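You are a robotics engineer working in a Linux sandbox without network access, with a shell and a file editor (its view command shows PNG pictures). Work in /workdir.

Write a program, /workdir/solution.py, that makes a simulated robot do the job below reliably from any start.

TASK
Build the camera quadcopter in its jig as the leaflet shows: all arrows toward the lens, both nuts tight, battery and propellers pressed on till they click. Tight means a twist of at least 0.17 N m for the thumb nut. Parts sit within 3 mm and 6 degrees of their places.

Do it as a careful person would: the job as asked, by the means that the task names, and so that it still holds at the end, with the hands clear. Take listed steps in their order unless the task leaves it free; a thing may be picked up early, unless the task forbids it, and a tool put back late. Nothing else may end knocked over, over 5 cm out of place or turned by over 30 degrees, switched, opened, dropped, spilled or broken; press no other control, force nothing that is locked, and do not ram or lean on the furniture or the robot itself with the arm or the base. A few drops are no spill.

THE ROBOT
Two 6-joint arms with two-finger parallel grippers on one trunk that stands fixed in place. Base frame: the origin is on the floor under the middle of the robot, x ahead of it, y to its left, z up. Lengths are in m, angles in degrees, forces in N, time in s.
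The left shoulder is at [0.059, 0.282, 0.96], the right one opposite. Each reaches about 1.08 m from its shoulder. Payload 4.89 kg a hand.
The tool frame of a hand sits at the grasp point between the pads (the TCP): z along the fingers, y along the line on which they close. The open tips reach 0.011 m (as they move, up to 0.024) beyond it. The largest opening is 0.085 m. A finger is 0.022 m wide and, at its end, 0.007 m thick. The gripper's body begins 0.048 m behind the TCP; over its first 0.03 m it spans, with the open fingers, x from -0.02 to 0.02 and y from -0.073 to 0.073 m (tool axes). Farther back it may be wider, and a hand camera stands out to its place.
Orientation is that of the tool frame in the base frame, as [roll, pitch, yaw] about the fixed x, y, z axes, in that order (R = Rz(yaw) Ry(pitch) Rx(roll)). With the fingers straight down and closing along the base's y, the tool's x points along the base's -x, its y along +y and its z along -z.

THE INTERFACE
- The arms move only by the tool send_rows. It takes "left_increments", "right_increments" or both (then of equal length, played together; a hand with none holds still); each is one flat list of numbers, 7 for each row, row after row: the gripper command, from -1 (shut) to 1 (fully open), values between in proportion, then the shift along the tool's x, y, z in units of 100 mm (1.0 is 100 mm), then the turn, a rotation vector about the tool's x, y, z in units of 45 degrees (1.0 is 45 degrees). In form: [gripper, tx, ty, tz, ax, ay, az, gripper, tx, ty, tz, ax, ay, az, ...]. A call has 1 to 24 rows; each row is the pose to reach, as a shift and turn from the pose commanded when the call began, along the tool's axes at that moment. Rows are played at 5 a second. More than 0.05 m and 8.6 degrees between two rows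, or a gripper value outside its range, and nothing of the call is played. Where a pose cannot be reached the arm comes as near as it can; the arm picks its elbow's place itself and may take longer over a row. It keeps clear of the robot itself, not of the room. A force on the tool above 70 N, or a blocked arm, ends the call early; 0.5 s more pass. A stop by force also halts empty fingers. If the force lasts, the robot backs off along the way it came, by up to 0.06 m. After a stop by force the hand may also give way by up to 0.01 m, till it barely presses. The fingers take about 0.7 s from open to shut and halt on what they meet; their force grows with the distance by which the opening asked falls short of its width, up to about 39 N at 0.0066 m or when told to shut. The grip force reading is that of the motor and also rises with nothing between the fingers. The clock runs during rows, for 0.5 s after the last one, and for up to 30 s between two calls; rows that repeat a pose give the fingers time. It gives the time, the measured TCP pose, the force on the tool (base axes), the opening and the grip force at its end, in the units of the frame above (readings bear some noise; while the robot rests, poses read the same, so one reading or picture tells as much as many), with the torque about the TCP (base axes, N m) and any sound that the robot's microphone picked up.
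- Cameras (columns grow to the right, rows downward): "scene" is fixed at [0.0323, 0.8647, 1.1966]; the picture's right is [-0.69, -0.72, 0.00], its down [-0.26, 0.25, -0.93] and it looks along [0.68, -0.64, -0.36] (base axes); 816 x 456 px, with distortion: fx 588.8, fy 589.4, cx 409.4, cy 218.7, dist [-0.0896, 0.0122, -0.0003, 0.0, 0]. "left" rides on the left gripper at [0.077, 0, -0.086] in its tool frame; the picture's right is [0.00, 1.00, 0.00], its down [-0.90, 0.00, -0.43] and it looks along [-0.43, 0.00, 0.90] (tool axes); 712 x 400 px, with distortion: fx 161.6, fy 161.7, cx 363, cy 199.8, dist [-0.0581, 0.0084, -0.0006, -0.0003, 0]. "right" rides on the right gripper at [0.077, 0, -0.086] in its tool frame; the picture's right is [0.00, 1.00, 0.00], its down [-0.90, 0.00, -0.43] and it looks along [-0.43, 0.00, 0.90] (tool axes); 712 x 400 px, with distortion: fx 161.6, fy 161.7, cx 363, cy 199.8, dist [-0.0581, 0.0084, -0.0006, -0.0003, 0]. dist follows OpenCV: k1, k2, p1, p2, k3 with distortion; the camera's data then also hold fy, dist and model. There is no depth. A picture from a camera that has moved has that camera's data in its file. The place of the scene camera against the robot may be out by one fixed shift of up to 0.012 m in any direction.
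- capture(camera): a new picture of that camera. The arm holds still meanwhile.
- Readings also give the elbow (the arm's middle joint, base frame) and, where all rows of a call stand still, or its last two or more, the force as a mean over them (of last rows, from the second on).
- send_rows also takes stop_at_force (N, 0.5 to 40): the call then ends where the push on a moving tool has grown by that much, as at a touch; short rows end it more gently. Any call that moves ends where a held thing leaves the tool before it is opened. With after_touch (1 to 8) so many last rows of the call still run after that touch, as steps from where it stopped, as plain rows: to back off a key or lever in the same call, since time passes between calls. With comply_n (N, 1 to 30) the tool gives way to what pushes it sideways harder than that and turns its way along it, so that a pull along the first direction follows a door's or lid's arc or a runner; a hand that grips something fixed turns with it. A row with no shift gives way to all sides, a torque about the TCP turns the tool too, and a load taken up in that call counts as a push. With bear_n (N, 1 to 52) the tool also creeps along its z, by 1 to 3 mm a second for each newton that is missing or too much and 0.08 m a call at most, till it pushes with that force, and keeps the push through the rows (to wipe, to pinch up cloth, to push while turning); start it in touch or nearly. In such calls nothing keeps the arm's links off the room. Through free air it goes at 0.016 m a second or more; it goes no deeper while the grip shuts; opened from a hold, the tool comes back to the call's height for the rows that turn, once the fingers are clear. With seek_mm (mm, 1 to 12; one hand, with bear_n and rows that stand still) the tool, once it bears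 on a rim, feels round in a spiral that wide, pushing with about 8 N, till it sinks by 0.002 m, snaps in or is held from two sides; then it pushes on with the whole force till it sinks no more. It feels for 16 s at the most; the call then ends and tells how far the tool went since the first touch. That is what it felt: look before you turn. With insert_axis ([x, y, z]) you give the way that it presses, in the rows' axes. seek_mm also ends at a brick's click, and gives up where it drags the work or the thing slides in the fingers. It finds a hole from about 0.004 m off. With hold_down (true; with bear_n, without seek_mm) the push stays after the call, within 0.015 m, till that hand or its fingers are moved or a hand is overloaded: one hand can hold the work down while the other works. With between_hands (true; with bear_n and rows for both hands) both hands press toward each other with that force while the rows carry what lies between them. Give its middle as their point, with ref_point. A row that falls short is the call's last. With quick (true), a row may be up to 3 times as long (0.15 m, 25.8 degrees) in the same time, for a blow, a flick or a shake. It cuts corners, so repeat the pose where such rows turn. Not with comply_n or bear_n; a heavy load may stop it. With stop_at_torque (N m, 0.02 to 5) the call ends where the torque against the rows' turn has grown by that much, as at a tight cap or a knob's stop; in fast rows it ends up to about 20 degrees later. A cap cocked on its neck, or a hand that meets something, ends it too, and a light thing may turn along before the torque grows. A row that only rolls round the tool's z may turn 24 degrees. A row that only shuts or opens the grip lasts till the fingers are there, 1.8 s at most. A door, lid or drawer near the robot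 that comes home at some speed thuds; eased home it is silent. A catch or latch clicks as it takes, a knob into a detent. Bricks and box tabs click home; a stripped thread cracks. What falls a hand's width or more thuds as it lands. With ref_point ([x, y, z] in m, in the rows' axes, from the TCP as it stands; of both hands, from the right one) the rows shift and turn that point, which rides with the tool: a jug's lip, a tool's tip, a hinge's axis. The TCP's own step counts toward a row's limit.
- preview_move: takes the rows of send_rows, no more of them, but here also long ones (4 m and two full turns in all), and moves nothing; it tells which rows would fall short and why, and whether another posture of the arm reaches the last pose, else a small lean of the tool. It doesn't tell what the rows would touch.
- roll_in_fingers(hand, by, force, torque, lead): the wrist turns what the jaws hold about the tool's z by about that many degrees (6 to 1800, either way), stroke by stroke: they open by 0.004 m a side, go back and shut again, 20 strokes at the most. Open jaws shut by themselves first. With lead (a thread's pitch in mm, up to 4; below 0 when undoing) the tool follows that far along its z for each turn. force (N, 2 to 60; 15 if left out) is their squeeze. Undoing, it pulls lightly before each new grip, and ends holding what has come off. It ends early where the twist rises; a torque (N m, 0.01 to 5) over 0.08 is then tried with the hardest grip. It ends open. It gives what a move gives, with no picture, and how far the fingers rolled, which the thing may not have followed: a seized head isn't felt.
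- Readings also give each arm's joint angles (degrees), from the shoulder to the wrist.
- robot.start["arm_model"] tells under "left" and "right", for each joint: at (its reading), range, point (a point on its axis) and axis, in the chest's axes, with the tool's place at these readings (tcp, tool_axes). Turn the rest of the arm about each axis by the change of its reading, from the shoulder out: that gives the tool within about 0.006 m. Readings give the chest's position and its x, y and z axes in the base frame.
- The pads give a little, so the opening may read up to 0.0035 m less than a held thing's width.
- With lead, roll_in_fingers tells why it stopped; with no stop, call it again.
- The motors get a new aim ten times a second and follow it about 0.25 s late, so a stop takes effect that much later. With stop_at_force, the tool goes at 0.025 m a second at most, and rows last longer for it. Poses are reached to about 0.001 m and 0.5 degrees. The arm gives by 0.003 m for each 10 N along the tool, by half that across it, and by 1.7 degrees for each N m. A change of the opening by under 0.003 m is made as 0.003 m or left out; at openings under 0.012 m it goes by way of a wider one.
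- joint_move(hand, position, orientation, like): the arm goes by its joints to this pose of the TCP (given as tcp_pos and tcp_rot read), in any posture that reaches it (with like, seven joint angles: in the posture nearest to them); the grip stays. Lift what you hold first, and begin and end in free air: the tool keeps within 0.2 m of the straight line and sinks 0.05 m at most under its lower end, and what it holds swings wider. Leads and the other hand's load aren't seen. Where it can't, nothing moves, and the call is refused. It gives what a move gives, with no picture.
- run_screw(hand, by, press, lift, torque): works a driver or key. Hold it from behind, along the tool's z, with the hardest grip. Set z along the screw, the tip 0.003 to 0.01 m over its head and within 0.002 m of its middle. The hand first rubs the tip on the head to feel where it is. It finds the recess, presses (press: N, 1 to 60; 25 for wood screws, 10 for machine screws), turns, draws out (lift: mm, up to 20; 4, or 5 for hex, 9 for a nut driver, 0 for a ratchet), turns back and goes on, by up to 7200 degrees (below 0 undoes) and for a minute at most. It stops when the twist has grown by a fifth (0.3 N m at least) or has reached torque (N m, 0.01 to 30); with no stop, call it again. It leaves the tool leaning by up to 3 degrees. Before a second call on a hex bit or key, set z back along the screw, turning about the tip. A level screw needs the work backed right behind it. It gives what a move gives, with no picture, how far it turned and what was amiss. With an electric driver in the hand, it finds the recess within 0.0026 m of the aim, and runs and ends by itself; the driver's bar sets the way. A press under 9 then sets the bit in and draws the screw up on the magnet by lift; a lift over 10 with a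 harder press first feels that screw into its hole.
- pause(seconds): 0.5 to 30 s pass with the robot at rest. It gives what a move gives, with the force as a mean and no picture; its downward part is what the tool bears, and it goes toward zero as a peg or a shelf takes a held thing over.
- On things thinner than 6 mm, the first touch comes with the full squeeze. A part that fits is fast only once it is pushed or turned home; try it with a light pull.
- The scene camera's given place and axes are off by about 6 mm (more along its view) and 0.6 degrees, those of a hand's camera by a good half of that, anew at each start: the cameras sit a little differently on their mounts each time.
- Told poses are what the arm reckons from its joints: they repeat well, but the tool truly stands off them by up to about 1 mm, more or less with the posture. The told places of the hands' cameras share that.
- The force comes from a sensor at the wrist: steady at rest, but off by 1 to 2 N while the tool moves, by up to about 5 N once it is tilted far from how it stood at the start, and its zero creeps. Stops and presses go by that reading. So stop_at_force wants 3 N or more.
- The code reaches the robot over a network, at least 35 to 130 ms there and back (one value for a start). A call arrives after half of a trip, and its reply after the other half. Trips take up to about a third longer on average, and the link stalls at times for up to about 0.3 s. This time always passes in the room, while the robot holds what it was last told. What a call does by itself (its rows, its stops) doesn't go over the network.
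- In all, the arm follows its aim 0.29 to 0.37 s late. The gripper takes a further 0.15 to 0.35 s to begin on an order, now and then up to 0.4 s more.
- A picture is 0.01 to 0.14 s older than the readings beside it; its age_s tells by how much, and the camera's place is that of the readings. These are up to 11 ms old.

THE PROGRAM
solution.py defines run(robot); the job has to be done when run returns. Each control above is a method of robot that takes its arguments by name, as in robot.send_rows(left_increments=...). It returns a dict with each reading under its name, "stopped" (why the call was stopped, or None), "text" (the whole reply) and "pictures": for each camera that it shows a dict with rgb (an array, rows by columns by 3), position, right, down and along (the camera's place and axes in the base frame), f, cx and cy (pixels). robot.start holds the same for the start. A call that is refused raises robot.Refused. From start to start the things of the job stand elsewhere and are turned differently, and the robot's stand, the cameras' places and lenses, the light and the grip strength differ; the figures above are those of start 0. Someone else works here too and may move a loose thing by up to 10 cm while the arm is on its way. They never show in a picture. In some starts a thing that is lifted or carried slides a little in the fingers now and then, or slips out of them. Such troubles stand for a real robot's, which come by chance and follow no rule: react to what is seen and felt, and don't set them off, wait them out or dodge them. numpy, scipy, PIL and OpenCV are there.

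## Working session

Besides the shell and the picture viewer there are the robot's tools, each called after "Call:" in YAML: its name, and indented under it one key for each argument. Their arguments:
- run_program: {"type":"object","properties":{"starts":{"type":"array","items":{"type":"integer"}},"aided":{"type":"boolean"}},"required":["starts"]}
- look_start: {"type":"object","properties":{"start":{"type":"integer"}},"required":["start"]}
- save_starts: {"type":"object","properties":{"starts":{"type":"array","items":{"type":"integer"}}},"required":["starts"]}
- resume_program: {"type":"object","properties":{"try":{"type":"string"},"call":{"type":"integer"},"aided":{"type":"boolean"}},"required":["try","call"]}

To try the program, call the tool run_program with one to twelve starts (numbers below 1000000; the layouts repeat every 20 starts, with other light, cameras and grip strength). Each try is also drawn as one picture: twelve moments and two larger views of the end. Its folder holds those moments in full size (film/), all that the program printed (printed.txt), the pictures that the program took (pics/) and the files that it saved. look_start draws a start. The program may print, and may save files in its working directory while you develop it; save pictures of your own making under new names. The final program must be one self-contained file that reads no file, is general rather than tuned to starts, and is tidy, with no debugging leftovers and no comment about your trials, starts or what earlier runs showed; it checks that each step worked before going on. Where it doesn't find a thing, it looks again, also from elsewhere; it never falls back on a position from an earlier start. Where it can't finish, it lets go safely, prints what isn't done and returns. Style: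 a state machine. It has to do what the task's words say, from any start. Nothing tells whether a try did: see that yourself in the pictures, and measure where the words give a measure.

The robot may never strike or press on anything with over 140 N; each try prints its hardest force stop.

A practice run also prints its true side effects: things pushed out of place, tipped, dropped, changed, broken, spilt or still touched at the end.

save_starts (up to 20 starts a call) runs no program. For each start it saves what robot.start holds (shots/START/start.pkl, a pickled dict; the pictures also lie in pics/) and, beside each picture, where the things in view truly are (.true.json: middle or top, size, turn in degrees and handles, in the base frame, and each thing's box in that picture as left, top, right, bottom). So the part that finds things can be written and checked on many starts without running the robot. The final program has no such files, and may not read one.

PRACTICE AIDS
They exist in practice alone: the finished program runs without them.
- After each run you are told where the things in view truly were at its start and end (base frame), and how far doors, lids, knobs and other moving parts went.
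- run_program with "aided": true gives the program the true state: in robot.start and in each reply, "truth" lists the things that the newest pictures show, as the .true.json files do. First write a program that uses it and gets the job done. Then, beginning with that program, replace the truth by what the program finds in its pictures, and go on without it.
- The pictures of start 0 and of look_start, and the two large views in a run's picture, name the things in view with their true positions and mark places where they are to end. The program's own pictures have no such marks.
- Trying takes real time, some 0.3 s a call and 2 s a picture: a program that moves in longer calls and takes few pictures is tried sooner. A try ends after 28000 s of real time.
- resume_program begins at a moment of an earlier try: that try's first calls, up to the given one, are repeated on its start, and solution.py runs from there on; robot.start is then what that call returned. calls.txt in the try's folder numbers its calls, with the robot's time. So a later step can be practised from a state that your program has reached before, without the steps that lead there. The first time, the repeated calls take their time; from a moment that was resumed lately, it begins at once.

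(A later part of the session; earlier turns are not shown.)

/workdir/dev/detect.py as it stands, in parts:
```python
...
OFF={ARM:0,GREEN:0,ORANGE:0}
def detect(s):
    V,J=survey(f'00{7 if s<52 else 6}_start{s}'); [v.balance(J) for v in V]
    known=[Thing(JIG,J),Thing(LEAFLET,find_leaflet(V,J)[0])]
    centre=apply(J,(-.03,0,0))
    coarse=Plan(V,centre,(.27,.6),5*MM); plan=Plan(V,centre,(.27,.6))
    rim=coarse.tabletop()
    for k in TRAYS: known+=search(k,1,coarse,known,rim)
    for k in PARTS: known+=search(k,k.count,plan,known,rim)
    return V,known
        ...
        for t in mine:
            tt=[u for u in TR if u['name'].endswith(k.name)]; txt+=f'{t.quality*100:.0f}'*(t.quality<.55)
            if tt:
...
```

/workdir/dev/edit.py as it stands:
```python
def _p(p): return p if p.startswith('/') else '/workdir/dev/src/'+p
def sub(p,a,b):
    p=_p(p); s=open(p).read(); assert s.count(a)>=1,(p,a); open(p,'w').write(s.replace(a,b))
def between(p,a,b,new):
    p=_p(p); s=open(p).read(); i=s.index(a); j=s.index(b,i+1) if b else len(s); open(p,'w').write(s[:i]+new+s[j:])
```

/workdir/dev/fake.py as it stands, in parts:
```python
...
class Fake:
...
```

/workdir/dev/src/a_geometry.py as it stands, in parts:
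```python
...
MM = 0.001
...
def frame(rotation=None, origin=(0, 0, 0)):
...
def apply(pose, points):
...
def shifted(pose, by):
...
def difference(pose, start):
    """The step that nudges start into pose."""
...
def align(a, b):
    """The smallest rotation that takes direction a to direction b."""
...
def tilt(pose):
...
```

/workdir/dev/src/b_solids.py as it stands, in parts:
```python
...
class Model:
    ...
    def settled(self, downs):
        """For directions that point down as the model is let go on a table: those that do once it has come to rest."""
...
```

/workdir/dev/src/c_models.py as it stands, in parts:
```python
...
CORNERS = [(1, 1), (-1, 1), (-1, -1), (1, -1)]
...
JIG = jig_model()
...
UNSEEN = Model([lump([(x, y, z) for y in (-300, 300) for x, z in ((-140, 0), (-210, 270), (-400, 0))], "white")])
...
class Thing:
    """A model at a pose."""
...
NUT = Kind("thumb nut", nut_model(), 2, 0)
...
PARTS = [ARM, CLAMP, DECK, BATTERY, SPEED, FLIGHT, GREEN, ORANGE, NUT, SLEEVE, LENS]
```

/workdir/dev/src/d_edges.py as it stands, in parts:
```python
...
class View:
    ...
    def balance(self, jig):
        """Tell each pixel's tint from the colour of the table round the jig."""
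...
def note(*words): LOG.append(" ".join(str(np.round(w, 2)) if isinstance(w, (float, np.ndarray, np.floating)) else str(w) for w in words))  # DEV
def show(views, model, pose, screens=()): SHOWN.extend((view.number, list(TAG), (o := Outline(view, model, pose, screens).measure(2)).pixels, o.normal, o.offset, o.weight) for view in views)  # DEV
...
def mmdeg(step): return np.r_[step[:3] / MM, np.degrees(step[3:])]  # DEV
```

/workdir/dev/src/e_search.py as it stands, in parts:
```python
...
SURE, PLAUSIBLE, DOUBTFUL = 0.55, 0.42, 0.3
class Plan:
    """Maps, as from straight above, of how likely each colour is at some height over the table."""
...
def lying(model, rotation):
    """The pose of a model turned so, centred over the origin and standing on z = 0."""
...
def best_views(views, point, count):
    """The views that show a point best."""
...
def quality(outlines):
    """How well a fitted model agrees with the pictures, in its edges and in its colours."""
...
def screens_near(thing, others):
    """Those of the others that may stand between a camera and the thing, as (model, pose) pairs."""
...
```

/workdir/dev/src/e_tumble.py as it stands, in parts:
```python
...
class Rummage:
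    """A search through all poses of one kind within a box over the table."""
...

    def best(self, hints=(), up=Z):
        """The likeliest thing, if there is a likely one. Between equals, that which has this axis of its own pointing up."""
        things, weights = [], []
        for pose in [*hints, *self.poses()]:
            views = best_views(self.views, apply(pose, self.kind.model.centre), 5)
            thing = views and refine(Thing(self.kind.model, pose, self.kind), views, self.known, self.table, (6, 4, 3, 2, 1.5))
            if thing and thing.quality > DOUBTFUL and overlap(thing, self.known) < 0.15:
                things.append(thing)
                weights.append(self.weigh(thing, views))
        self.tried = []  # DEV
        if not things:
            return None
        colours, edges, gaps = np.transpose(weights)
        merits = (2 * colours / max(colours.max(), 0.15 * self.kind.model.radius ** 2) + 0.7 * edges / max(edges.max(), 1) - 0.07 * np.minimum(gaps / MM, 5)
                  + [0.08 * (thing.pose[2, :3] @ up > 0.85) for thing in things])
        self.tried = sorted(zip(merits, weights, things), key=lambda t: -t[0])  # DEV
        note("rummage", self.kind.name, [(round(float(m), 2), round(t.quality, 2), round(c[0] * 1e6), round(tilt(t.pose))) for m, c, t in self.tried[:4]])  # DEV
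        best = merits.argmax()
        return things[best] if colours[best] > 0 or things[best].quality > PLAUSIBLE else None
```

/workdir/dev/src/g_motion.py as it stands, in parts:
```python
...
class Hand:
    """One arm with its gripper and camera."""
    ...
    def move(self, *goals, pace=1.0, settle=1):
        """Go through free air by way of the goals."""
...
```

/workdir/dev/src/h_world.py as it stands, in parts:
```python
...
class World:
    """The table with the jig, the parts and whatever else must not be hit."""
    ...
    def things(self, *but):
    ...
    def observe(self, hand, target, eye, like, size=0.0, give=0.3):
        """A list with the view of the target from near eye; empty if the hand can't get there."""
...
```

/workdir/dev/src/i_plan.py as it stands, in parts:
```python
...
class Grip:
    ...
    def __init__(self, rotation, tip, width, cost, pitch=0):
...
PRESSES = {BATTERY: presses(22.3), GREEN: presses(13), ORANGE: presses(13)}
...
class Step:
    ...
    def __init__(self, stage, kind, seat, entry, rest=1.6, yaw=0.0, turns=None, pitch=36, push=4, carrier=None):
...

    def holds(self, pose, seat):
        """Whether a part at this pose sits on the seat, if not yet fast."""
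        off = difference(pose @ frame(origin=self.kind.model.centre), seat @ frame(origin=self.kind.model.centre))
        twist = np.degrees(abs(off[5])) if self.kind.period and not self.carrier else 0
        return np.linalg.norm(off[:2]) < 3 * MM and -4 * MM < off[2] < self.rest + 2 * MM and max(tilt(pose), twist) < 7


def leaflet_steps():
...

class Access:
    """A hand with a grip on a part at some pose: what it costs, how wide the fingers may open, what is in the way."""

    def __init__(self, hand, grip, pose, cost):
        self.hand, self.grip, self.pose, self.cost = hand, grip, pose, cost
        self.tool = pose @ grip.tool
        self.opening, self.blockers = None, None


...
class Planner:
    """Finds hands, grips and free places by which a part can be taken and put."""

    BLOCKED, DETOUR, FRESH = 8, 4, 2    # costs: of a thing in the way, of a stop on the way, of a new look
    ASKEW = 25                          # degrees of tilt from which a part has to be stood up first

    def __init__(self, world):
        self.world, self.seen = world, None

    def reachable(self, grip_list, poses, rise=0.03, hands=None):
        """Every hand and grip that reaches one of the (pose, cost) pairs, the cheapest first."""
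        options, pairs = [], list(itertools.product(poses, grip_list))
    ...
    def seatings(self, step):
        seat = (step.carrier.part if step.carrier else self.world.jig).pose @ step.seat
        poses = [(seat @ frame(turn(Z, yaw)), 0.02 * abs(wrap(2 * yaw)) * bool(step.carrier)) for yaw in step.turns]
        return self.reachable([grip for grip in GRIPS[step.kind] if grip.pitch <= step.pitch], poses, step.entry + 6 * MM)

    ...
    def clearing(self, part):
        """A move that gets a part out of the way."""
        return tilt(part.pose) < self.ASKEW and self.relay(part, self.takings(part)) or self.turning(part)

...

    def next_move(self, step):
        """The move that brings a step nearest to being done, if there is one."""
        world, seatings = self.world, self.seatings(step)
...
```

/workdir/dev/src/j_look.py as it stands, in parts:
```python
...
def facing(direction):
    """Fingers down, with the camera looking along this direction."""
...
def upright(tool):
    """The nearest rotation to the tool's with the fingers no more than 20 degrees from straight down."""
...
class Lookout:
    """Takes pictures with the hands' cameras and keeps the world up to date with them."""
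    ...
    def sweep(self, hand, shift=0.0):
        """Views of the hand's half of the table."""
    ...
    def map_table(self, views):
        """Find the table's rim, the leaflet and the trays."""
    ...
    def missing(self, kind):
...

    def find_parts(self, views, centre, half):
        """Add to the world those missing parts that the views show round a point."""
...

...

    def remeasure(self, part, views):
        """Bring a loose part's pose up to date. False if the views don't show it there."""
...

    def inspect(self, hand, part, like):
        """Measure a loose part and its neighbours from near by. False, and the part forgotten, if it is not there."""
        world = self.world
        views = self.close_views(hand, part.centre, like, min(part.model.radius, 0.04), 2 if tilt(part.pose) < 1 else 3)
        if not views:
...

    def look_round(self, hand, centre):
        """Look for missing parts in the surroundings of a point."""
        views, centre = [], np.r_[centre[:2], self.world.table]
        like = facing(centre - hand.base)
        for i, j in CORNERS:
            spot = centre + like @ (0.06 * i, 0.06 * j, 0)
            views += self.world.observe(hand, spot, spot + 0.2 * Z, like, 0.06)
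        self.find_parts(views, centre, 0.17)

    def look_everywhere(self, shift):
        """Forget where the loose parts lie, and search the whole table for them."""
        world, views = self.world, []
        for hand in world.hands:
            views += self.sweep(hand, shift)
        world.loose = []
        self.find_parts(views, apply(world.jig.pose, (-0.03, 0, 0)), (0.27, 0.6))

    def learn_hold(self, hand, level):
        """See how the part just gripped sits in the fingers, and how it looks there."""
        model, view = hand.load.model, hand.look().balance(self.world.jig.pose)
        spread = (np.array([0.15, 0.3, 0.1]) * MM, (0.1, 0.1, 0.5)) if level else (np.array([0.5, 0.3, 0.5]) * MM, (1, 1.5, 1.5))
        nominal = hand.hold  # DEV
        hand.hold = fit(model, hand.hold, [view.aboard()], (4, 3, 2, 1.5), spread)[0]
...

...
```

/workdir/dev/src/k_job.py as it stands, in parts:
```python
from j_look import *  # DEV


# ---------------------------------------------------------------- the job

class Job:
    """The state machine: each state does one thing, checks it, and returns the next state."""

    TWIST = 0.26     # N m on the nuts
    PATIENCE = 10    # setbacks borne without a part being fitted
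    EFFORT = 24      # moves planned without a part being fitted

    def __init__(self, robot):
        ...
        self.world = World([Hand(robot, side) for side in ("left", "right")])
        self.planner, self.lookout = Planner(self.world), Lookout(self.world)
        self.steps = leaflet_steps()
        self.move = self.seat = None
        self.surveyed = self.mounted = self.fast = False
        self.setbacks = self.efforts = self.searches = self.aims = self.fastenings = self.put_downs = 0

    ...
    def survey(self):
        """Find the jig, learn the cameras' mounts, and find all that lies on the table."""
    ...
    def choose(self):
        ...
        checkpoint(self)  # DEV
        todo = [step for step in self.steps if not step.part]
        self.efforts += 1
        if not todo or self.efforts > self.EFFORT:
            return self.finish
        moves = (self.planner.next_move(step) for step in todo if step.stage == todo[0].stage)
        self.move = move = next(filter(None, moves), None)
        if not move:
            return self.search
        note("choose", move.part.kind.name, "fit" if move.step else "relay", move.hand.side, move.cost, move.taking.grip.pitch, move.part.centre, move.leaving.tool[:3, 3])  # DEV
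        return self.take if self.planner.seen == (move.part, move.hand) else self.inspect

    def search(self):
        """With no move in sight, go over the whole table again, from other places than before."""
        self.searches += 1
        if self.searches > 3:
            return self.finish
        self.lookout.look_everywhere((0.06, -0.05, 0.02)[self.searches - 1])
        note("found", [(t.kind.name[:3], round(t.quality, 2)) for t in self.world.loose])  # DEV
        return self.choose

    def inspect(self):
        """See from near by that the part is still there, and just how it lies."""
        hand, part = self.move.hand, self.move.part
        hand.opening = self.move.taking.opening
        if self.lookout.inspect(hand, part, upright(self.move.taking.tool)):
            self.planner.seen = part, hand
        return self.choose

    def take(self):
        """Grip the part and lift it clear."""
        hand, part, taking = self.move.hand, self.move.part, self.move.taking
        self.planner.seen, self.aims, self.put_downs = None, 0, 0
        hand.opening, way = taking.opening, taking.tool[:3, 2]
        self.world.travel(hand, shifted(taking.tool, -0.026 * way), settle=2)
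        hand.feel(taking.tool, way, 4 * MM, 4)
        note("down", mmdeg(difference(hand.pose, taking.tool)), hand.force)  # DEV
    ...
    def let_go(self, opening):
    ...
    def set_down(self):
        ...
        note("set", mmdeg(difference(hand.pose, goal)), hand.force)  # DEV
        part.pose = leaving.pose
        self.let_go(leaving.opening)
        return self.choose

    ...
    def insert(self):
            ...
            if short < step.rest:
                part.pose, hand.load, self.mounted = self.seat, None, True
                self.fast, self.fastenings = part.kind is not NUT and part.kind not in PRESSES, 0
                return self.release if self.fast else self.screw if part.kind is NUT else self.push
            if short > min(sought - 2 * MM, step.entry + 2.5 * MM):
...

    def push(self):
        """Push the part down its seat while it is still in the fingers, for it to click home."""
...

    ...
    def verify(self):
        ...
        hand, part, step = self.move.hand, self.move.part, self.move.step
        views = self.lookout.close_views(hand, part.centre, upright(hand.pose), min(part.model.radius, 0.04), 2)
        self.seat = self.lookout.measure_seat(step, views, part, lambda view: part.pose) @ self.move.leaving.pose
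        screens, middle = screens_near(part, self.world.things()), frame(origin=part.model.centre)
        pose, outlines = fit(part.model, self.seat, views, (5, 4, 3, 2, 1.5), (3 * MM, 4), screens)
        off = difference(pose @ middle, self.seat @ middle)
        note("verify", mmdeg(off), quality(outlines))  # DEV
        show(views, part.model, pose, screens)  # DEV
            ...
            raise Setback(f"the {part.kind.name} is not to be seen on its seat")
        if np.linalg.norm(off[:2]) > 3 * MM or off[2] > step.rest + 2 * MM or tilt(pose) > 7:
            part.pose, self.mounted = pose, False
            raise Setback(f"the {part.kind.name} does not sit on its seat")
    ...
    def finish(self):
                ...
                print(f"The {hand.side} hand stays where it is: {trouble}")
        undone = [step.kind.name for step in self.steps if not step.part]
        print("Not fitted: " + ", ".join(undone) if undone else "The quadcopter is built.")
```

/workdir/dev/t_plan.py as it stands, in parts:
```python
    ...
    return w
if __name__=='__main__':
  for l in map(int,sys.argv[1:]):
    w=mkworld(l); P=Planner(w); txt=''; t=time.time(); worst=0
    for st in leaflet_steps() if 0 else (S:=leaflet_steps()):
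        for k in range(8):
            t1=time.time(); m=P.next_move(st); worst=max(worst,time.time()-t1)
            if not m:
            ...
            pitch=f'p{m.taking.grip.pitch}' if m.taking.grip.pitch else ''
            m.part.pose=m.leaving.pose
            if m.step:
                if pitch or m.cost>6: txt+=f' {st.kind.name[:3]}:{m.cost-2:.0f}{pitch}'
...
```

```bash
cd /workdir; python - <<'E'
import sys; sys.path[:0]=['dev']
from edit import *
sub('e_tumble.py','''    def best(self, hints=(), up=Z):
        """The likeliest thing, if there is a likely one. Between equals, that which has this axis of its own pointing up."""''',
'''    def best(self, hints):
        """The likeliest thing, at one of the hinted poses or any other, if there is a likely one."""''')
sub('e_tumble.py','(thing.pose[2, :3] @ up > 0.85)','(tilt(thing.pose) < 30)')
sub('i_plan.py','''    def holds(self''','''    def place(self, world):
        return (self.carrier.part if self.carrier else world.jig).pose @ self.seat

    def holds(self''')
sub('i_plan.py','''        seat = (step.carrier.part if step.carrier else self.world.jig).pose @ step.seat
''','''        seat = step.place(self.world)
''')
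sub('i_plan.py','''    ASKEW = 25                          # degrees of tilt from which a part has to be stood up first
''','')
sub('i_plan.py','self.ASKEW','ASKEW')
sub('i_plan.py','''class Access:''','''ASKEW = 25    # degrees of tilt from which a part has to be stood up before it can be fitted


class Access:''')
sub('i_plan.py','''        self.world, self.seen = world, None
''','''        self.world, self.steps, self.seen = world, leaflet_steps(), None

    def due(self):
        """The open steps of the earliest stage that has any."""
        todo = [step for step in self.steps if not step.part]
        return [step for step in todo if step.stage == todo[0].stage]
''')
sub('i_plan.py','''    def next_move(self, step):
        """The move that brings a step nearest to being done, if there is one."""''','''    def next_move(self):
        """The move that does most for one of the steps that are due, if there is one."""
        return next(filter(None, itertools.chain(map(self.staying, self.due()), map(self.move_for, self.due()))), None)

    def move_for(self, step):
        """The move that brings a step nearest to being done, if there is one."""''')
sub('j_look.py','''    def __init__(self, world):
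        self.world = world
''','''    def __init__(self, world, planner):
        self.world, self.planner = world, planner
''')
between('j_look.py','    def find_parts(','    def remeasure','''    def seats(self, kind):
        """Poses at which a part of this kind would stand on a seat that is due, or be caught on its guides."""
        return [shifted(step.place(self.world), share * step.entry * Z)
                for step in self.planner.due() if step.kind is kind for share in (0, 0.4, 0.75)]

    def find_parts(self, views, centre, half, undisturbed=False):
        """Add to the world those missing parts that the views show round a point: first the upright, then the others."""
        world, centre, hints = self.world, np.r_[centre[:2], self.world.table], {}
        plan = Plan(views, centre, half)
        for kind in filter(self.missing, PARTS):
            found = search(kind, self.missing(kind), plan, world.things(), world.rim)
            hints[kind] = [thing.pose for thing in found] + self.seats(kind)
            for thing in found:
                thing.doubtful = not undisturbed or tilt(thing.pose) > ASKEW
                world.loose += [thing] * (thing.quality > SURE)
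        for kind in PARTS:
            for _ in range(self.missing(kind)):
                thing = Rummage(kind, views, world.things(), centre, half, world.rim).best(hints[kind])
                if not thing:
                    break
                thing.doubtful = True
                world.loose.append(thing)

    def close_views(self, hand, part, like, count, height=0.125):
        views, size = [], min(part.model.radius, 0.04)
        for ahead, aside in ((0.015, 0.03), (0.04, -0.03), (-0.005, -0.01), (0.02, -0.11), (0.02, 0.11))[:count]:
            eye = part.centre + like @ (ahead, aside, 0) + height * Z
            views += self.world.observe(hand, part.centre, eye, like, size, 0.14)
        return views

    def examine(self, part):
        """Look at a part from several sides to learn which way up it lies. It is forgotten if it isn't there."""
        world, part.doubtful = self.world, False
        hand = min(world.hands, key=lambda hand: np.linalg.norm(hand.base - part.centre)
                   + 0.1 * np.linalg.norm(hand.pose[:3, 3] - part.centre))
        views = self.close_views(hand, part, facing(part.centre - hand.base), 5, 0.14)
        if len(views) > 1:
            centre, half = np.r_[part.centre[:2], world.table], 1.5 * part.model.radius + 0.03
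            found = Rummage(part.kind, views, world.things(part), centre, half, world.rim).best([part.pose] + self.seats(part.kind))
            if found:
                part.pose, part.quality = found.pose, found.quality
                note("examined", part.kind.name, part.centre / MM, tilt(part.pose), part.quality, len(views))  # DEV
                show(views, part.model, part.pose, screens_near(part, world.things()))  # DEV
            else:
                world.loose.remove(part)
                self.look_round(hand, part.centre)

''')
sub('j_look.py','self.close_views(hand, part.centre, like, min(part.model.radius, 0.04), 2 if','self.close_views(hand, part, like, 2 if')
sub('k_job.py','close_views(hand, part.centre, upright(hand.pose), min(part.model.radius, 0.04), 2)','close_views(hand, part, upright(hand.pose), 2)')
between('j_look.py','    def look_round(','    def learn_hold','''    def look_round(self, hand, centre):
        """Look for missing parts in the surroundings of a point."""
        world, views, centre = self.world, [], np.r_[centre[:2], self.world.table]
        like = facing(centre - hand.base)
        height = 0.24 if np.linalg.norm(centre - world.jig.pose[:3, 3]) < 0.2 else 0.2
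        for i, j in CORNERS:
            spot = centre + like @ (0.06 * i, 0.06 * j, 0)
            views += world.observe(hand, spot, spot + height * Z, like, 0.06)
        self.find_parts(views, centre, 0.17)

    def look_everywhere(self, shift):
        """Search the whole table for the parts that are missing, or no longer where they were."""
        world, views = self.world, []
        for hand in world.hands:
            views += self.sweep(hand, shift)
        for part in list(world.loose):
            showing = best_views(views, part.centre, 5)
            if len(showing) > 1 and not self.remeasure(part, showing):
                world.loose.remove(part)
        self.find_parts(views, apply(world.jig.pose, (-0.03, 0, 0)), (0.27, 0.6))

''')
sub('k_job.py','''        self.planner, self.lookout = Planner(self.world), Lookout(self.world)
        self.steps = leaflet_steps()
''','''        self.planner = Planner(self.world)
        self.lookout = Lookout(self.world, self.planner)
        self.steps = self.planner.steps  # DEV
''')
sub('k_job.py','EFFORT = 24 ','EFFORT = 45 ')
sub('k_job.py','self.setbacks = self.efforts = self.searches = self.aims','self.setbacks = self.efforts = self.searches = self.unfound = self.aims')
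sub('k_job.py','(-0.03, 0, 0)), (0.27, 0.6))\n        note("found", [(t.kind.name[:3], round(t.quality, 2)) for t in world.loose])','(-0.03, 0, 0)), (0.27, 0.6), undisturbed=True)\n        note("found", [(t.kind.name[:3], round(t.quality, 2)) for t in world.loose])')
between('k_job.py','''        todo = [step for step in self.steps if not step.part]
''','    def inspect(','''        self.efforts += 1
        if not self.planner.due() or self.efforts > self.EFFORT:
            return self.finish
        if any(part.doubtful for part in self.world.loose):
            return self.examine
        if sum(map(self.lookout.missing, PARTS)) > self.unfound:
            return self.search
        self.move = move = self.planner.next_move()
        if not move:
            return self.search
        note("choose", move.part.kind.name, "fit" if move.step else "relay", move.hand.side, move.cost, move.taking.grip.pitch, move.part.centre, move.leaving.tool[:3, 3], "tilts", np.array([tilt(move.part.pose), tilt(move.leaving.pose), 180 - tilt(move.taking.tool), 180 - tilt(move.leaving.tool)]).round())  # DEV
        if move.taking is move.leaving:
            self.seat, move.hand.clicks = move.leaving.pose, 0
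            self.mount()
            return self.verify
        return self.take if self.planner.seen == (move.part, move.hand) else self.inspect

    def examine(self):
        """Make sure of a part that has fallen or toppled, or that showed badly from afar."""
        self.planner.seen = None
        self.lookout.examine(next(part for part in self.world.loose if part.doubtful))
        return self.choose

    def search(self):
        """With a part lost or no move in sight, go over the whole table again, from other places than before."""
        self.searches += 1
        if self.searches > 4:
            return self.finish
        self.lookout.look_everywhere((0.06, -0.05, 0.02, -0.02)[self.searches - 1])
        self.planner.seen, self.unfound = None, sum(map(self.lookout.missing, PARTS))
        note("found", [(t.kind.name[:3], round(t.quality, 2)) for t in self.world.loose])  # DEV
        return self.choose

''')
sub('k_job.py','''        part.pose = leaving.pose
        self.let_go(leaving.opening)
''','''        part.doubtful = max(tilt(part.pose), 10 * tilt(leaving.pose)) > ASKEW
        rotation = leaving.pose[:3, :3]
        rotation = align(rotation @ part.model.settled(-rotation[2]), -Z) @ rotation
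        part.pose = shifted(lying(part.model, rotation), np.r_[apply(leaving.pose, part.model.centre)[:2], self.world.table])
        self.let_go(leaving.opening)
''')
sub('k_job.py','''                part.pose, hand.load, self.mounted = self.seat, None, True
                self.fast, self.fastenings = part.kind is not NUT and part.kind not in PRESSES, 0
''','''                self.mount()
''')
sub('k_job.py','''    def push(self):''','''    def mount(self):
        """From now on the part is on its seat, and is never lifted again: it might take the rest along."""
        part = self.move.part
        part.pose, self.move.hand.load, self.mounted = self.seat, None, True
        self.fast, self.fastenings = part.kind is not NUT and part.kind not in PRESSES, 0

    def push(self):''')
sub('k_job.py','''        if np.linalg.norm(off[:2]) > 3 * MM or off[2] > step.rest + 2 * MM or tilt(pose) > 7:
''','''        if not step.holds(pose, self.seat):
''')
sub('k_job.py','''        screens, middle = screens_near(part, self.world.things()), frame(origin=part.model.centre)
''','''        screens = screens_near(part, self.world.things())
''')
sub('k_job.py','''        off = difference(pose @ middle, self.seat @ middle)
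        note("verify", mmdeg(off), quality(outlines))  # DEV''','''        note("verify", mmdeg(difference(pose @ (m := frame(origin=part.model.centre)), self.seat @ m)), quality(outlines))  # DEV''')
sub('k_job.py','undone = [step.kind.name for step in self.steps','undone = [step.kind.name for step in self.planner.steps')
sub('i_plan.py','-4 * MM < off[2] < self.rest','-6 * MM < off[2] < self.rest')
sub('/workdir/dev/t_plan.py','for st in leaflet_steps() if 0 else (S:=leaflet_steps()):','for st in P.steps:')
sub('/workdir/dev/t_plan.py','m=P.next_move(st)','m=P.move_for(st)')
sub('/workdir/dev/t_plan.py','''            m.part.pose=m.leaving.pose
''','''            t0=tilt(m.part.pose); m.part.pose=m.leaving.pose
            if not m.step:
                R=m.leaving.pose[:3,:3]; R=align(R@m.part.model.settled(-R[2]),-Z)@R
                m.part.pose=shifted(lying(m.part.model,R),np.r_[m.part.centre[:2],w.table])
                if t0>25 or tilt(m.leaving.pose)>1: pitch=f'T{t0:.0f}>{tilt(m.leaving.pose):.0f}>{tilt(R):.0f}'
''')
between('/workdir/dev/detect.py','def detect(s):','if __name__','''from j_look import *
from fake import Fake
def detect(s):
    V,J=survey(f'00{7 if s<52 else 6}_start{s}'); [v.balance(J) for v in V]
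    w=World([Hand(Fake(s%20,[]),x) for x in('left','right')]); L=Lookout(w,Planner(w)); w.jig=Thing(JIG,J); w.fixtures=[Thing(UNSEEN,J)]
    L.map_table(V); L.find_parts(V,apply(J,(-.03,0,0)),(.27,.6),True)
    return V,w.things()
''')
sub('/workdir/dev/detect.py',"*(t.quality<.55)","*(t.quality<.55)+'?'*t.doubtful")
E
cd dev; (python detect.py 40 41 42 43 44 45 46 47 48 49 > /tmp/o1 2>&1 &  python detect.py 50 51 52 53 54 55 56 57 58 59 > /tmp/o2 2>&1; wait); cat /tmp/o1 /tmp/o2 | sed -E 's/ [a-z]{3}:,+//g'
```

```text
40 9s pla:47,
41 50s pla:53,54?,
42 58s ora:(e1 y3 t0/0),, fli:53?,
43 8s
44 88s pla:37,53?, bat:52?,(e1 y3 t0/2),
45 10s pla:50,
46 65s fli:?,?, spa:MISSING,
47 144s pla:53,48?, bat:55?,?,52?,
48 11s pro:52,
49 24s pla:51,?,47?,
50 119s pla:45, bat:54?, spe:50?,52?,
51 39s pla:52,?,
52 49s pla:39,(e3 y-1 t7/0), gre:(e1 y-3 t0/0),?,
53 47s pla:42,48?,
54 12s pla:44,
55 113s pla:54, bat:52?, spe:(e1 y90 t0/0),(e1 y-2 t6/0),?, fli:46?,
56 12sbash:  5268 Killed                     python detect.py 50 51 52 53 54 55 56 57 58 59 > /tmp/o2 2>&1
```

```bash
cd /workdir && ls && wc -l dev/src/*.py && cat dev/src/j_look.py
```

```text
dev
pics
runs
shots
solution.py
start0
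    85 dev/src/a_geometry.py
   221 dev/src/b_solids.py
    35 dev/src/c_hand_shape.py
   162 dev/src/c_models.py
   254 dev/src/d_edges.py
   173 dev/src/e_search.py
   154 dev/src/e_tumble.py
    67 dev/src/f_jig.py
   165 dev/src/g_motion.py
   135 dev/src/h_world.py
   364 dev/src/i_plan.py
   264 dev/src/j_look.py
   312 dev/src/k_job.py
  2391 total
from i_plan import *  # DEV


# ---------------------------------------------------------------- looking round

SLIDING = (np.array([1, 0.3, 2]) * MM, (0.2, 3, 0.3))


def facing(direction):
    """Fingers down, with the camera looking along this direction."""
    return turn(Z, np.degrees(np.arctan2(direction[1], direction[0]))) @ DOWN


def upright(tool):
    """The nearest rotation to the tool's with the fingers no more than 20 degrees from straight down."""
    lean = 180 - tilt(tool)
    return tool[:3, :3] if lean < 20 else turn(np.cross(tool[:3, 2], -Z), lean - 20) @ tool[:3, :3]


class Lookout:
    """Takes pictures with the hands' cameras and keeps the world up to date with them."""

    def __init__(self, world, planner):
        self.world, self.planner = world, planner

    def find_jig(self):
        for ahead, lean in ((0.65, 12), (0.75, 20), (0.55, 5)):
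            views = []
            for hand in sorted(self.world.hands, key=lambda hand: hand.pose[1, 3] * hand.outward):
                hand.move(frame(turn(Y, -lean) @ DOWN, (ahead, 0.19 * hand.outward, 1.02)), pace=2)
                views.append(hand.look())
            pose, match = find_jig(views)
            if match > 0.45:
                self.world.jig, self.world.fixtures = Thing(JIG, pose), [Thing(UNSEEN, pose)]
                return True
        return False

    def circle_jig(self, hand):
        """Views of the jig from several sides."""
        centre, views = self.world.jig.pose[:3, 3], []
        radial = unit((centre - hand.base) * [1, 1, 0])
        for yaw, short, height, lean in ((-80, 0.05, 0.17, 0), (0, 0.15, 0.15, 25), (0, 0.04, 0.19, 0),
                                         (70, 0.1, 0.17, 15), (140, 0.03, 0.16, 0)):
            ahead = turn(Z, yaw * hand.outward) @ radial
            views += self.world.observe(hand, centre, centre - short * ahead + height * Z,
                                        turn(np.cross(ahead, Z), lean) @ facing(ahead), 0.07)
        return views

    def sweep(self, hand, shift=0.0):
        """Views of the hand's half of the table."""
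        views = []
        for row, aside in enumerate((0.44, 0.27, 0.09)):
            for ahead in (-0.17, -0.01, 0.15)[::-1 if row % 2 else 1]:
                spot = self.world.jig.pose[:3, 3] + (ahead + shift / 2, (aside + shift) * hand.outward, 0)
                views += self.world.observe(hand, spot, spot + 0.2 * Z, facing(X), 0.06)
        return views

    def touch_table(self, hand, views):
        """The table's height, felt at a bare spot near the jig."""
        world = self.world
        plan = Plan(views, world.jig.pose[:3, 3], (0.22, 0.4), 5 * MM)
        spots = plan.grid[ndimage.distance_transform_edt(np.pad(plan.layer("table", 0) > 0.6, 1))[1:-1, 1:-1] * plan.step > 0.034]
        spots = spots[np.argsort(np.linalg.norm(spots - world.jig.pose[:3, 3] + 0.1 * X, axis=1))]
        for spot in spots[::10][:4]:
            hand.opening = 22 * MM
            tool = frame(facing(spot - hand.base), spot + tip_reach(hand.opening) * Z)
            if hand.reaches(shifted(tool, 0.07 * Z)):
                world.travel(hand, shifted(tool, 0.05 * Z))
                touched = (hand.feel(shifted(tool, 4 * MM * Z), -Z, 5 * MM, 4)
                           or hand.feel(shifted(tool, -5 * MM * Z), -Z, 0.5 * MM, 3))
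                note("touch", hand.side, (hand.pose[:3, 3] - tool[:3, 3]) / MM, hand.force, hand.width / MM)  # DEV
                height = hand.pose[2, 3] - tip_reach(hand.width)
                hand.move(shifted(tool, 0.05 * Z))
                if touched and abs(height - world.table) < 3 * MM:
                    return height
        return world.table

    def calibrate(self, hand, first):
        """Learn how the hand's camera sits. Gives the views taken, which cover the hand's half of the table."""
        world, agreed = self.world, self.world.jig.pose
        close = self.circle_jig(hand)
        world.jig.pose, hand.mount, match = calibrate(close, agreed, hand.mount, 10 * MM)
        note("calibrated", hand.side, world.jig.pose[:3, 3] / MM, mmdeg(difference(hand.mount, np.eye(4))), match)  # DEV
        if match < 0.35:
            world.jig.pose, hand.mount = agreed, np.eye(4)
            raise Setback(f"the {hand.side} camera does not show the jig as it should")
        views = close + self.sweep(hand)
        felt = shifted(world.jig.pose, (self.touch_table(hand, views) - world.table) * Z)
        felt, hand.mount, match = calibrate(close, felt, hand.mount, 0.003 * MM)
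        note("felt", hand.side, felt[:3, 3] / MM, mmdeg(difference(hand.mount, np.eye(4))), match)  # DEV
        world.jig.pose = frame(turn(Z, heading(felt)), felt[:3, 3]) if first else agreed
        hand.bias = world.jig.pose[:3, 3] - felt[:3, 3]
        hand.pose = shifted(hand.pose, hand.bias)
        for view in views:
            view.tool, view.screens = shifted(view.tool, hand.bias), [(model, shifted(pose, hand.bias)) for model, pose in view.screens]
            view.remount(hand.mount)
        return views

    def map_table(self, views):
        """Find the table's rim, the leaflet and the trays."""
        world = self.world
        plan = Plan(views, apply(world.jig.pose, (-0.03, 0, 0)), (0.29, 0.63), 5 * MM)
        world.rim = plan.tabletop()
        pose, match = find_leaflet(views, world.jig.pose)
        world.fixtures = [Thing(LEAFLET, pose)] if match > 0.35 else world.fixtures
        for kind in TRAYS:
            world.fixtures += search(kind, 1, plan, world.things(), world.rim)

    def missing(self, kind):
        return kind.count - sum(thing.kind is kind for thing in self.world.things())

    def seats(self, kind):
        """Poses at which a part of this kind would stand on a seat that is due, or be caught on its guides."""
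        return [shifted(step.place(self.world), share * step.entry * Z)
                for step in self.planner.due() if step.kind is kind for share in (0, 0.4, 0.75)]

    def find_parts(self, views, centre, half, undisturbed=False):
        """Add to the world those missing parts that the views show round a point: first the upright, then the others."""
        world, centre, hints = self.world, np.r_[centre[:2], self.world.table], {}
        plan = Plan(views, centre, half)
        for kind in filter(self.missing, PARTS):
            found = search(kind, self.missing(kind), plan, world.things(), world.rim)
            hints[kind] = [thing.pose for thing in found] + self.seats(kind)
            for thing in found:
                thing.doubtful = not undisturbed or tilt(thing.pose) > ASKEW
                world.loose += [thing] * (thing.quality > SURE)
        for kind in PARTS:
            for _ in range(self.missing(kind)):
                thing = Rummage(kind, views, world.things(), centre, half, world.rim).best(hints[kind])
                if not thing:
                    break
                thing.doubtful = True
                world.loose.append(thing)

    def close_views(self, hand, part, like, count, height=0.125):
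        views, size = [], min(part.model.radius, 0.04)
        for ahead, aside in ((0.015, 0.03), (0.04, -0.03), (-0.005, -0.01), (0.02, -0.11), (0.02, 0.11))[:count]:
            eye = part.centre + like @ (ahead, aside, 0) + height * Z
            views += self.world.observe(hand, part.centre, eye, like, size, 0.14)
        return views

    def examine(self, part):
        """Look at a part from several sides to learn which way up it lies. It is forgotten if it isn't there."""
        world, part.doubtful = self.world, False
        hand = min(world.hands, key=lambda hand: np.linalg.norm(hand.base - part.centre)
                   + 0.1 * np.linalg.norm(hand.pose[:3, 3] - part.centre))
        views = self.close_views(hand, part, facing(part.centre - hand.base), 5, 0.14)
        if len(views) > 1:
            centre, half = np.r_[part.centre[:2], world.table], 1.5 * part.model.radius + 0.03
            found = Rummage(part.kind, views, world.things(part), centre, half, world.rim).best([part.pose] + self.seats(part.kind))
            if found:
                part.pose, part.quality = found.pose, found.quality
                note("examined", part.kind.name, part.centre / MM, tilt(part.pose), part.quality, len(views))  # DEV
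                show(views, part.model, part.pose, screens_near(part, world.things()))  # DEV
            else:
                world.loose.remove(part)
                self.look_round(hand, part.centre)

    def remeasure(self, part, views):
        """Bring a loose part's pose up to date. False if the views don't show it there."""
        world = self.world
        others = world.things(part)
        tried = [refine(Thing(part.model, part.pose @ lookalike, part.kind), views, others, world.table, (7, 5, 3, 2, 1.5), 1)
                 for lookalike in part.kind.lookalikes]
        best = max(tried, key=lambda thing: thing.quality)
        note("remeasure", part.kind.name, len(views), [round(t.quality, 2) for t in tried], mmdeg(difference(best.pose, part.pose)), tilt(best.pose))  # DEV
        if best.quality > PLAUSIBLE:
            part.pose, part.quality = best.pose, best.quality
        return best.quality > PLAUSIBLE

    def inspect(self, hand, part, like):
        """Measure a loose part and its neighbours from near by. False, and the part forgotten, if it is not there."""
        world = self.world
        views = self.close_views(hand, part, like, 2 if tilt(part.pose) < 1 else 3)
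        if not views:
            raise Setback(f"the {hand.side} camera can't get near the {part.kind.name}")
        if not self.remeasure(part, views):
            world.loose.remove(part)
            self.look_round(hand, part.centre)
            return False
        show(views, part.model, part.pose, screens_near(part, world.things()))  # DEV
        for other in world.loose:
            near = other is not part and other.gap(part.centre[None])[0] < 0.045
            if near and len(best_views(views, other.centre, 2)) == 2:
                self.remeasure(other, views)
        return True

    def look_round(self, hand, centre):
        """Look for missing parts in the surroundings of a point."""
        world, views, centre = self.world, [], np.r_[centre[:2], self.world.table]
        like = facing(centre - hand.base)
        height = 0.24 if np.linalg.norm(centre - world.jig.pose[:3, 3]) < 0.2 else 0.2
        for i, j in CORNERS:
            spot = centre + like @ (0.06 * i, 0.06 * j, 0)
            views += world.observe(hand, spot, spot + height * Z, like, 0.06)
        self.find_parts(views, centre, 0.17)

    def look_everywhere(self, shift):
        """Search the whole table for the parts that are missing, or no longer where they were."""
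        world, views = self.world, []
        for hand in world.hands:
            views += self.sweep(hand, shift)
        for part in list(world.loose):
            showing = best_views(views, part.centre, 5)
            if len(showing) > 1 and not self.remeasure(part, showing):
                world.loose.remove(part)
        self.find_parts(views, apply(world.jig.pose, (-0.03, 0, 0)), (0.27, 0.6))

    def learn_hold(self, hand, level):
        """See how the part just gripped sits in the fingers, and how it looks there."""
        model, view = hand.load.model, hand.look().balance(self.world.jig.pose)
        spread = (np.array([0.15, 0.3, 0.1]) * MM, (0.1, 0.1, 0.5)) if level else (np.array([0.5, 0.3, 0.5]) * MM, (1, 1.5, 1.5))
        nominal = hand.hold  # DEV
        hand.hold = fit(model, hand.hold, [view.aboard()], (4, 3, 2, 1.5), spread)[0]
        hand.sight, outlines = fit(model, hand.hold, [view.aboard()], (3, 2, 1.5), SLIDING)
        note("hold", mmdeg(difference(hand.hold @ (m := frame(origin=model.centre)), nominal @ m)), "sight", mmdeg(difference(hand.sight @ m, nominal @ m)), quality(outlines))  # DEV
        show([view], model, view.tool @ hand.hold)  # DEV
        return quality(outlines)

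    def watch_hold(self, hand, views):
        """Follow a slide of the held part in the fingers. Gives how far its farthest point has moved."""
        model, aboard = hand.load.model, [view.aboard() for view in views]
        tip = frame(origin=(tip_reach(hand.width) - 4 * MM) * Z)
        slides = [tip @ frame(turn(Y, pitch), drop * MM * Z) @ inverse(tip) for pitch in (0, -12, 12) for drop in (0, 4, 8)]
        fits = [fit(model, slide @ hand.sight, aboard, (4, 3, 2, 1.5), SLIDING) for slide in slides]
        merits = [quality(outlines) * (1 if rank else 1.2) for rank, (_, outlines) in enumerate(fits)]
        sight = fits[np.argmax(merits)][0]
        before, after = (apply(pose, model.vertices) for pose in (hand.sight, sight))
        pixels = np.linalg.norm(aboard[0].project(after) - aboard[0].project(before), axis=1).mean()
        note("slide", mmdeg(difference(sight @ (m := frame(origin=model.centre)), hand.sight @ m)), "px", pixels, np.array(merits))  # DEV
        show(views[-1:], model, views[-1].tool @ sight)  # DEV
        if pixels < 1:
            return 0.0
        hand.hold, hand.sight = sight @ inverse(hand.sight) @ hand.hold, sight
        return np.linalg.norm(after - before, axis=1).max()

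    def views_beside(self, hand, hover):
        """Views of a seat from both sides of a hover over it, past the held part."""
        world, views = self.world, []
        cloud = world.cloud(world.things(hand.load), hover[:3, 3], 0.35)
        for side in sorted((1, -1), key=lambda side: side * hover[:3, 1] @ (hover[:3, 3] - hand.pose[:3, 3])):
            poses = [shifted(hover, unit(hover[:3, 0] * [1, 1, 0]) * -back + hover[:3, 1] * side * aside + rise * Z)
                     for aside, back, rise in itertools.product((0.028, 0.012, 0), (0.035, 0), (0, 0.015, 0.03))]
            pose = next((pose for pose in poses if hand.reaches(pose) and world.clearance(hand, pose, cloud, 6 * MM) > 4 * MM), hover)
            world.travel(hand, pose, settle=2)
            views.append(hand.look().balance(world.jig.pose))
        return views

    def measure_seat(self, step, views, part, pose):
        """How a step's seat has to be moved to agree with views that also show a part, at a pose for each view."""
        world = self.world
        if step.carrier:
            anchors, model, place = [step.carrier.part], ARM.model, step.carrier.part.pose
        else:
            anchors, place = [world.jig] + [thing for thing in world.seated if thing.kind is not ARM], world.jig.pose
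            model = Model([solid.moved(inverse(place) @ thing.pose) for thing in anchors for solid in thing.model.solids])
        screens = screens_near(Thing(model, place), world.things(part, *anchors))
        views = [copy.copy(view) for view in views]
        for view in views:
            view.screens = view.screens + [(part.model, pose(view))]
        seen, outlines = fit(model, place, views, (4, 3, 2, 1.5), (np.array([2, 2, 0.3]) * MM, (0.03, 0.03, 1.5)), screens)
        note("seat", mmdeg(difference(seen @ step.seat, place @ step.seat)), support(outlines))  # DEV
        show(views, model, seen, screens)  # DEV
        return seen @ inverse(place)
```

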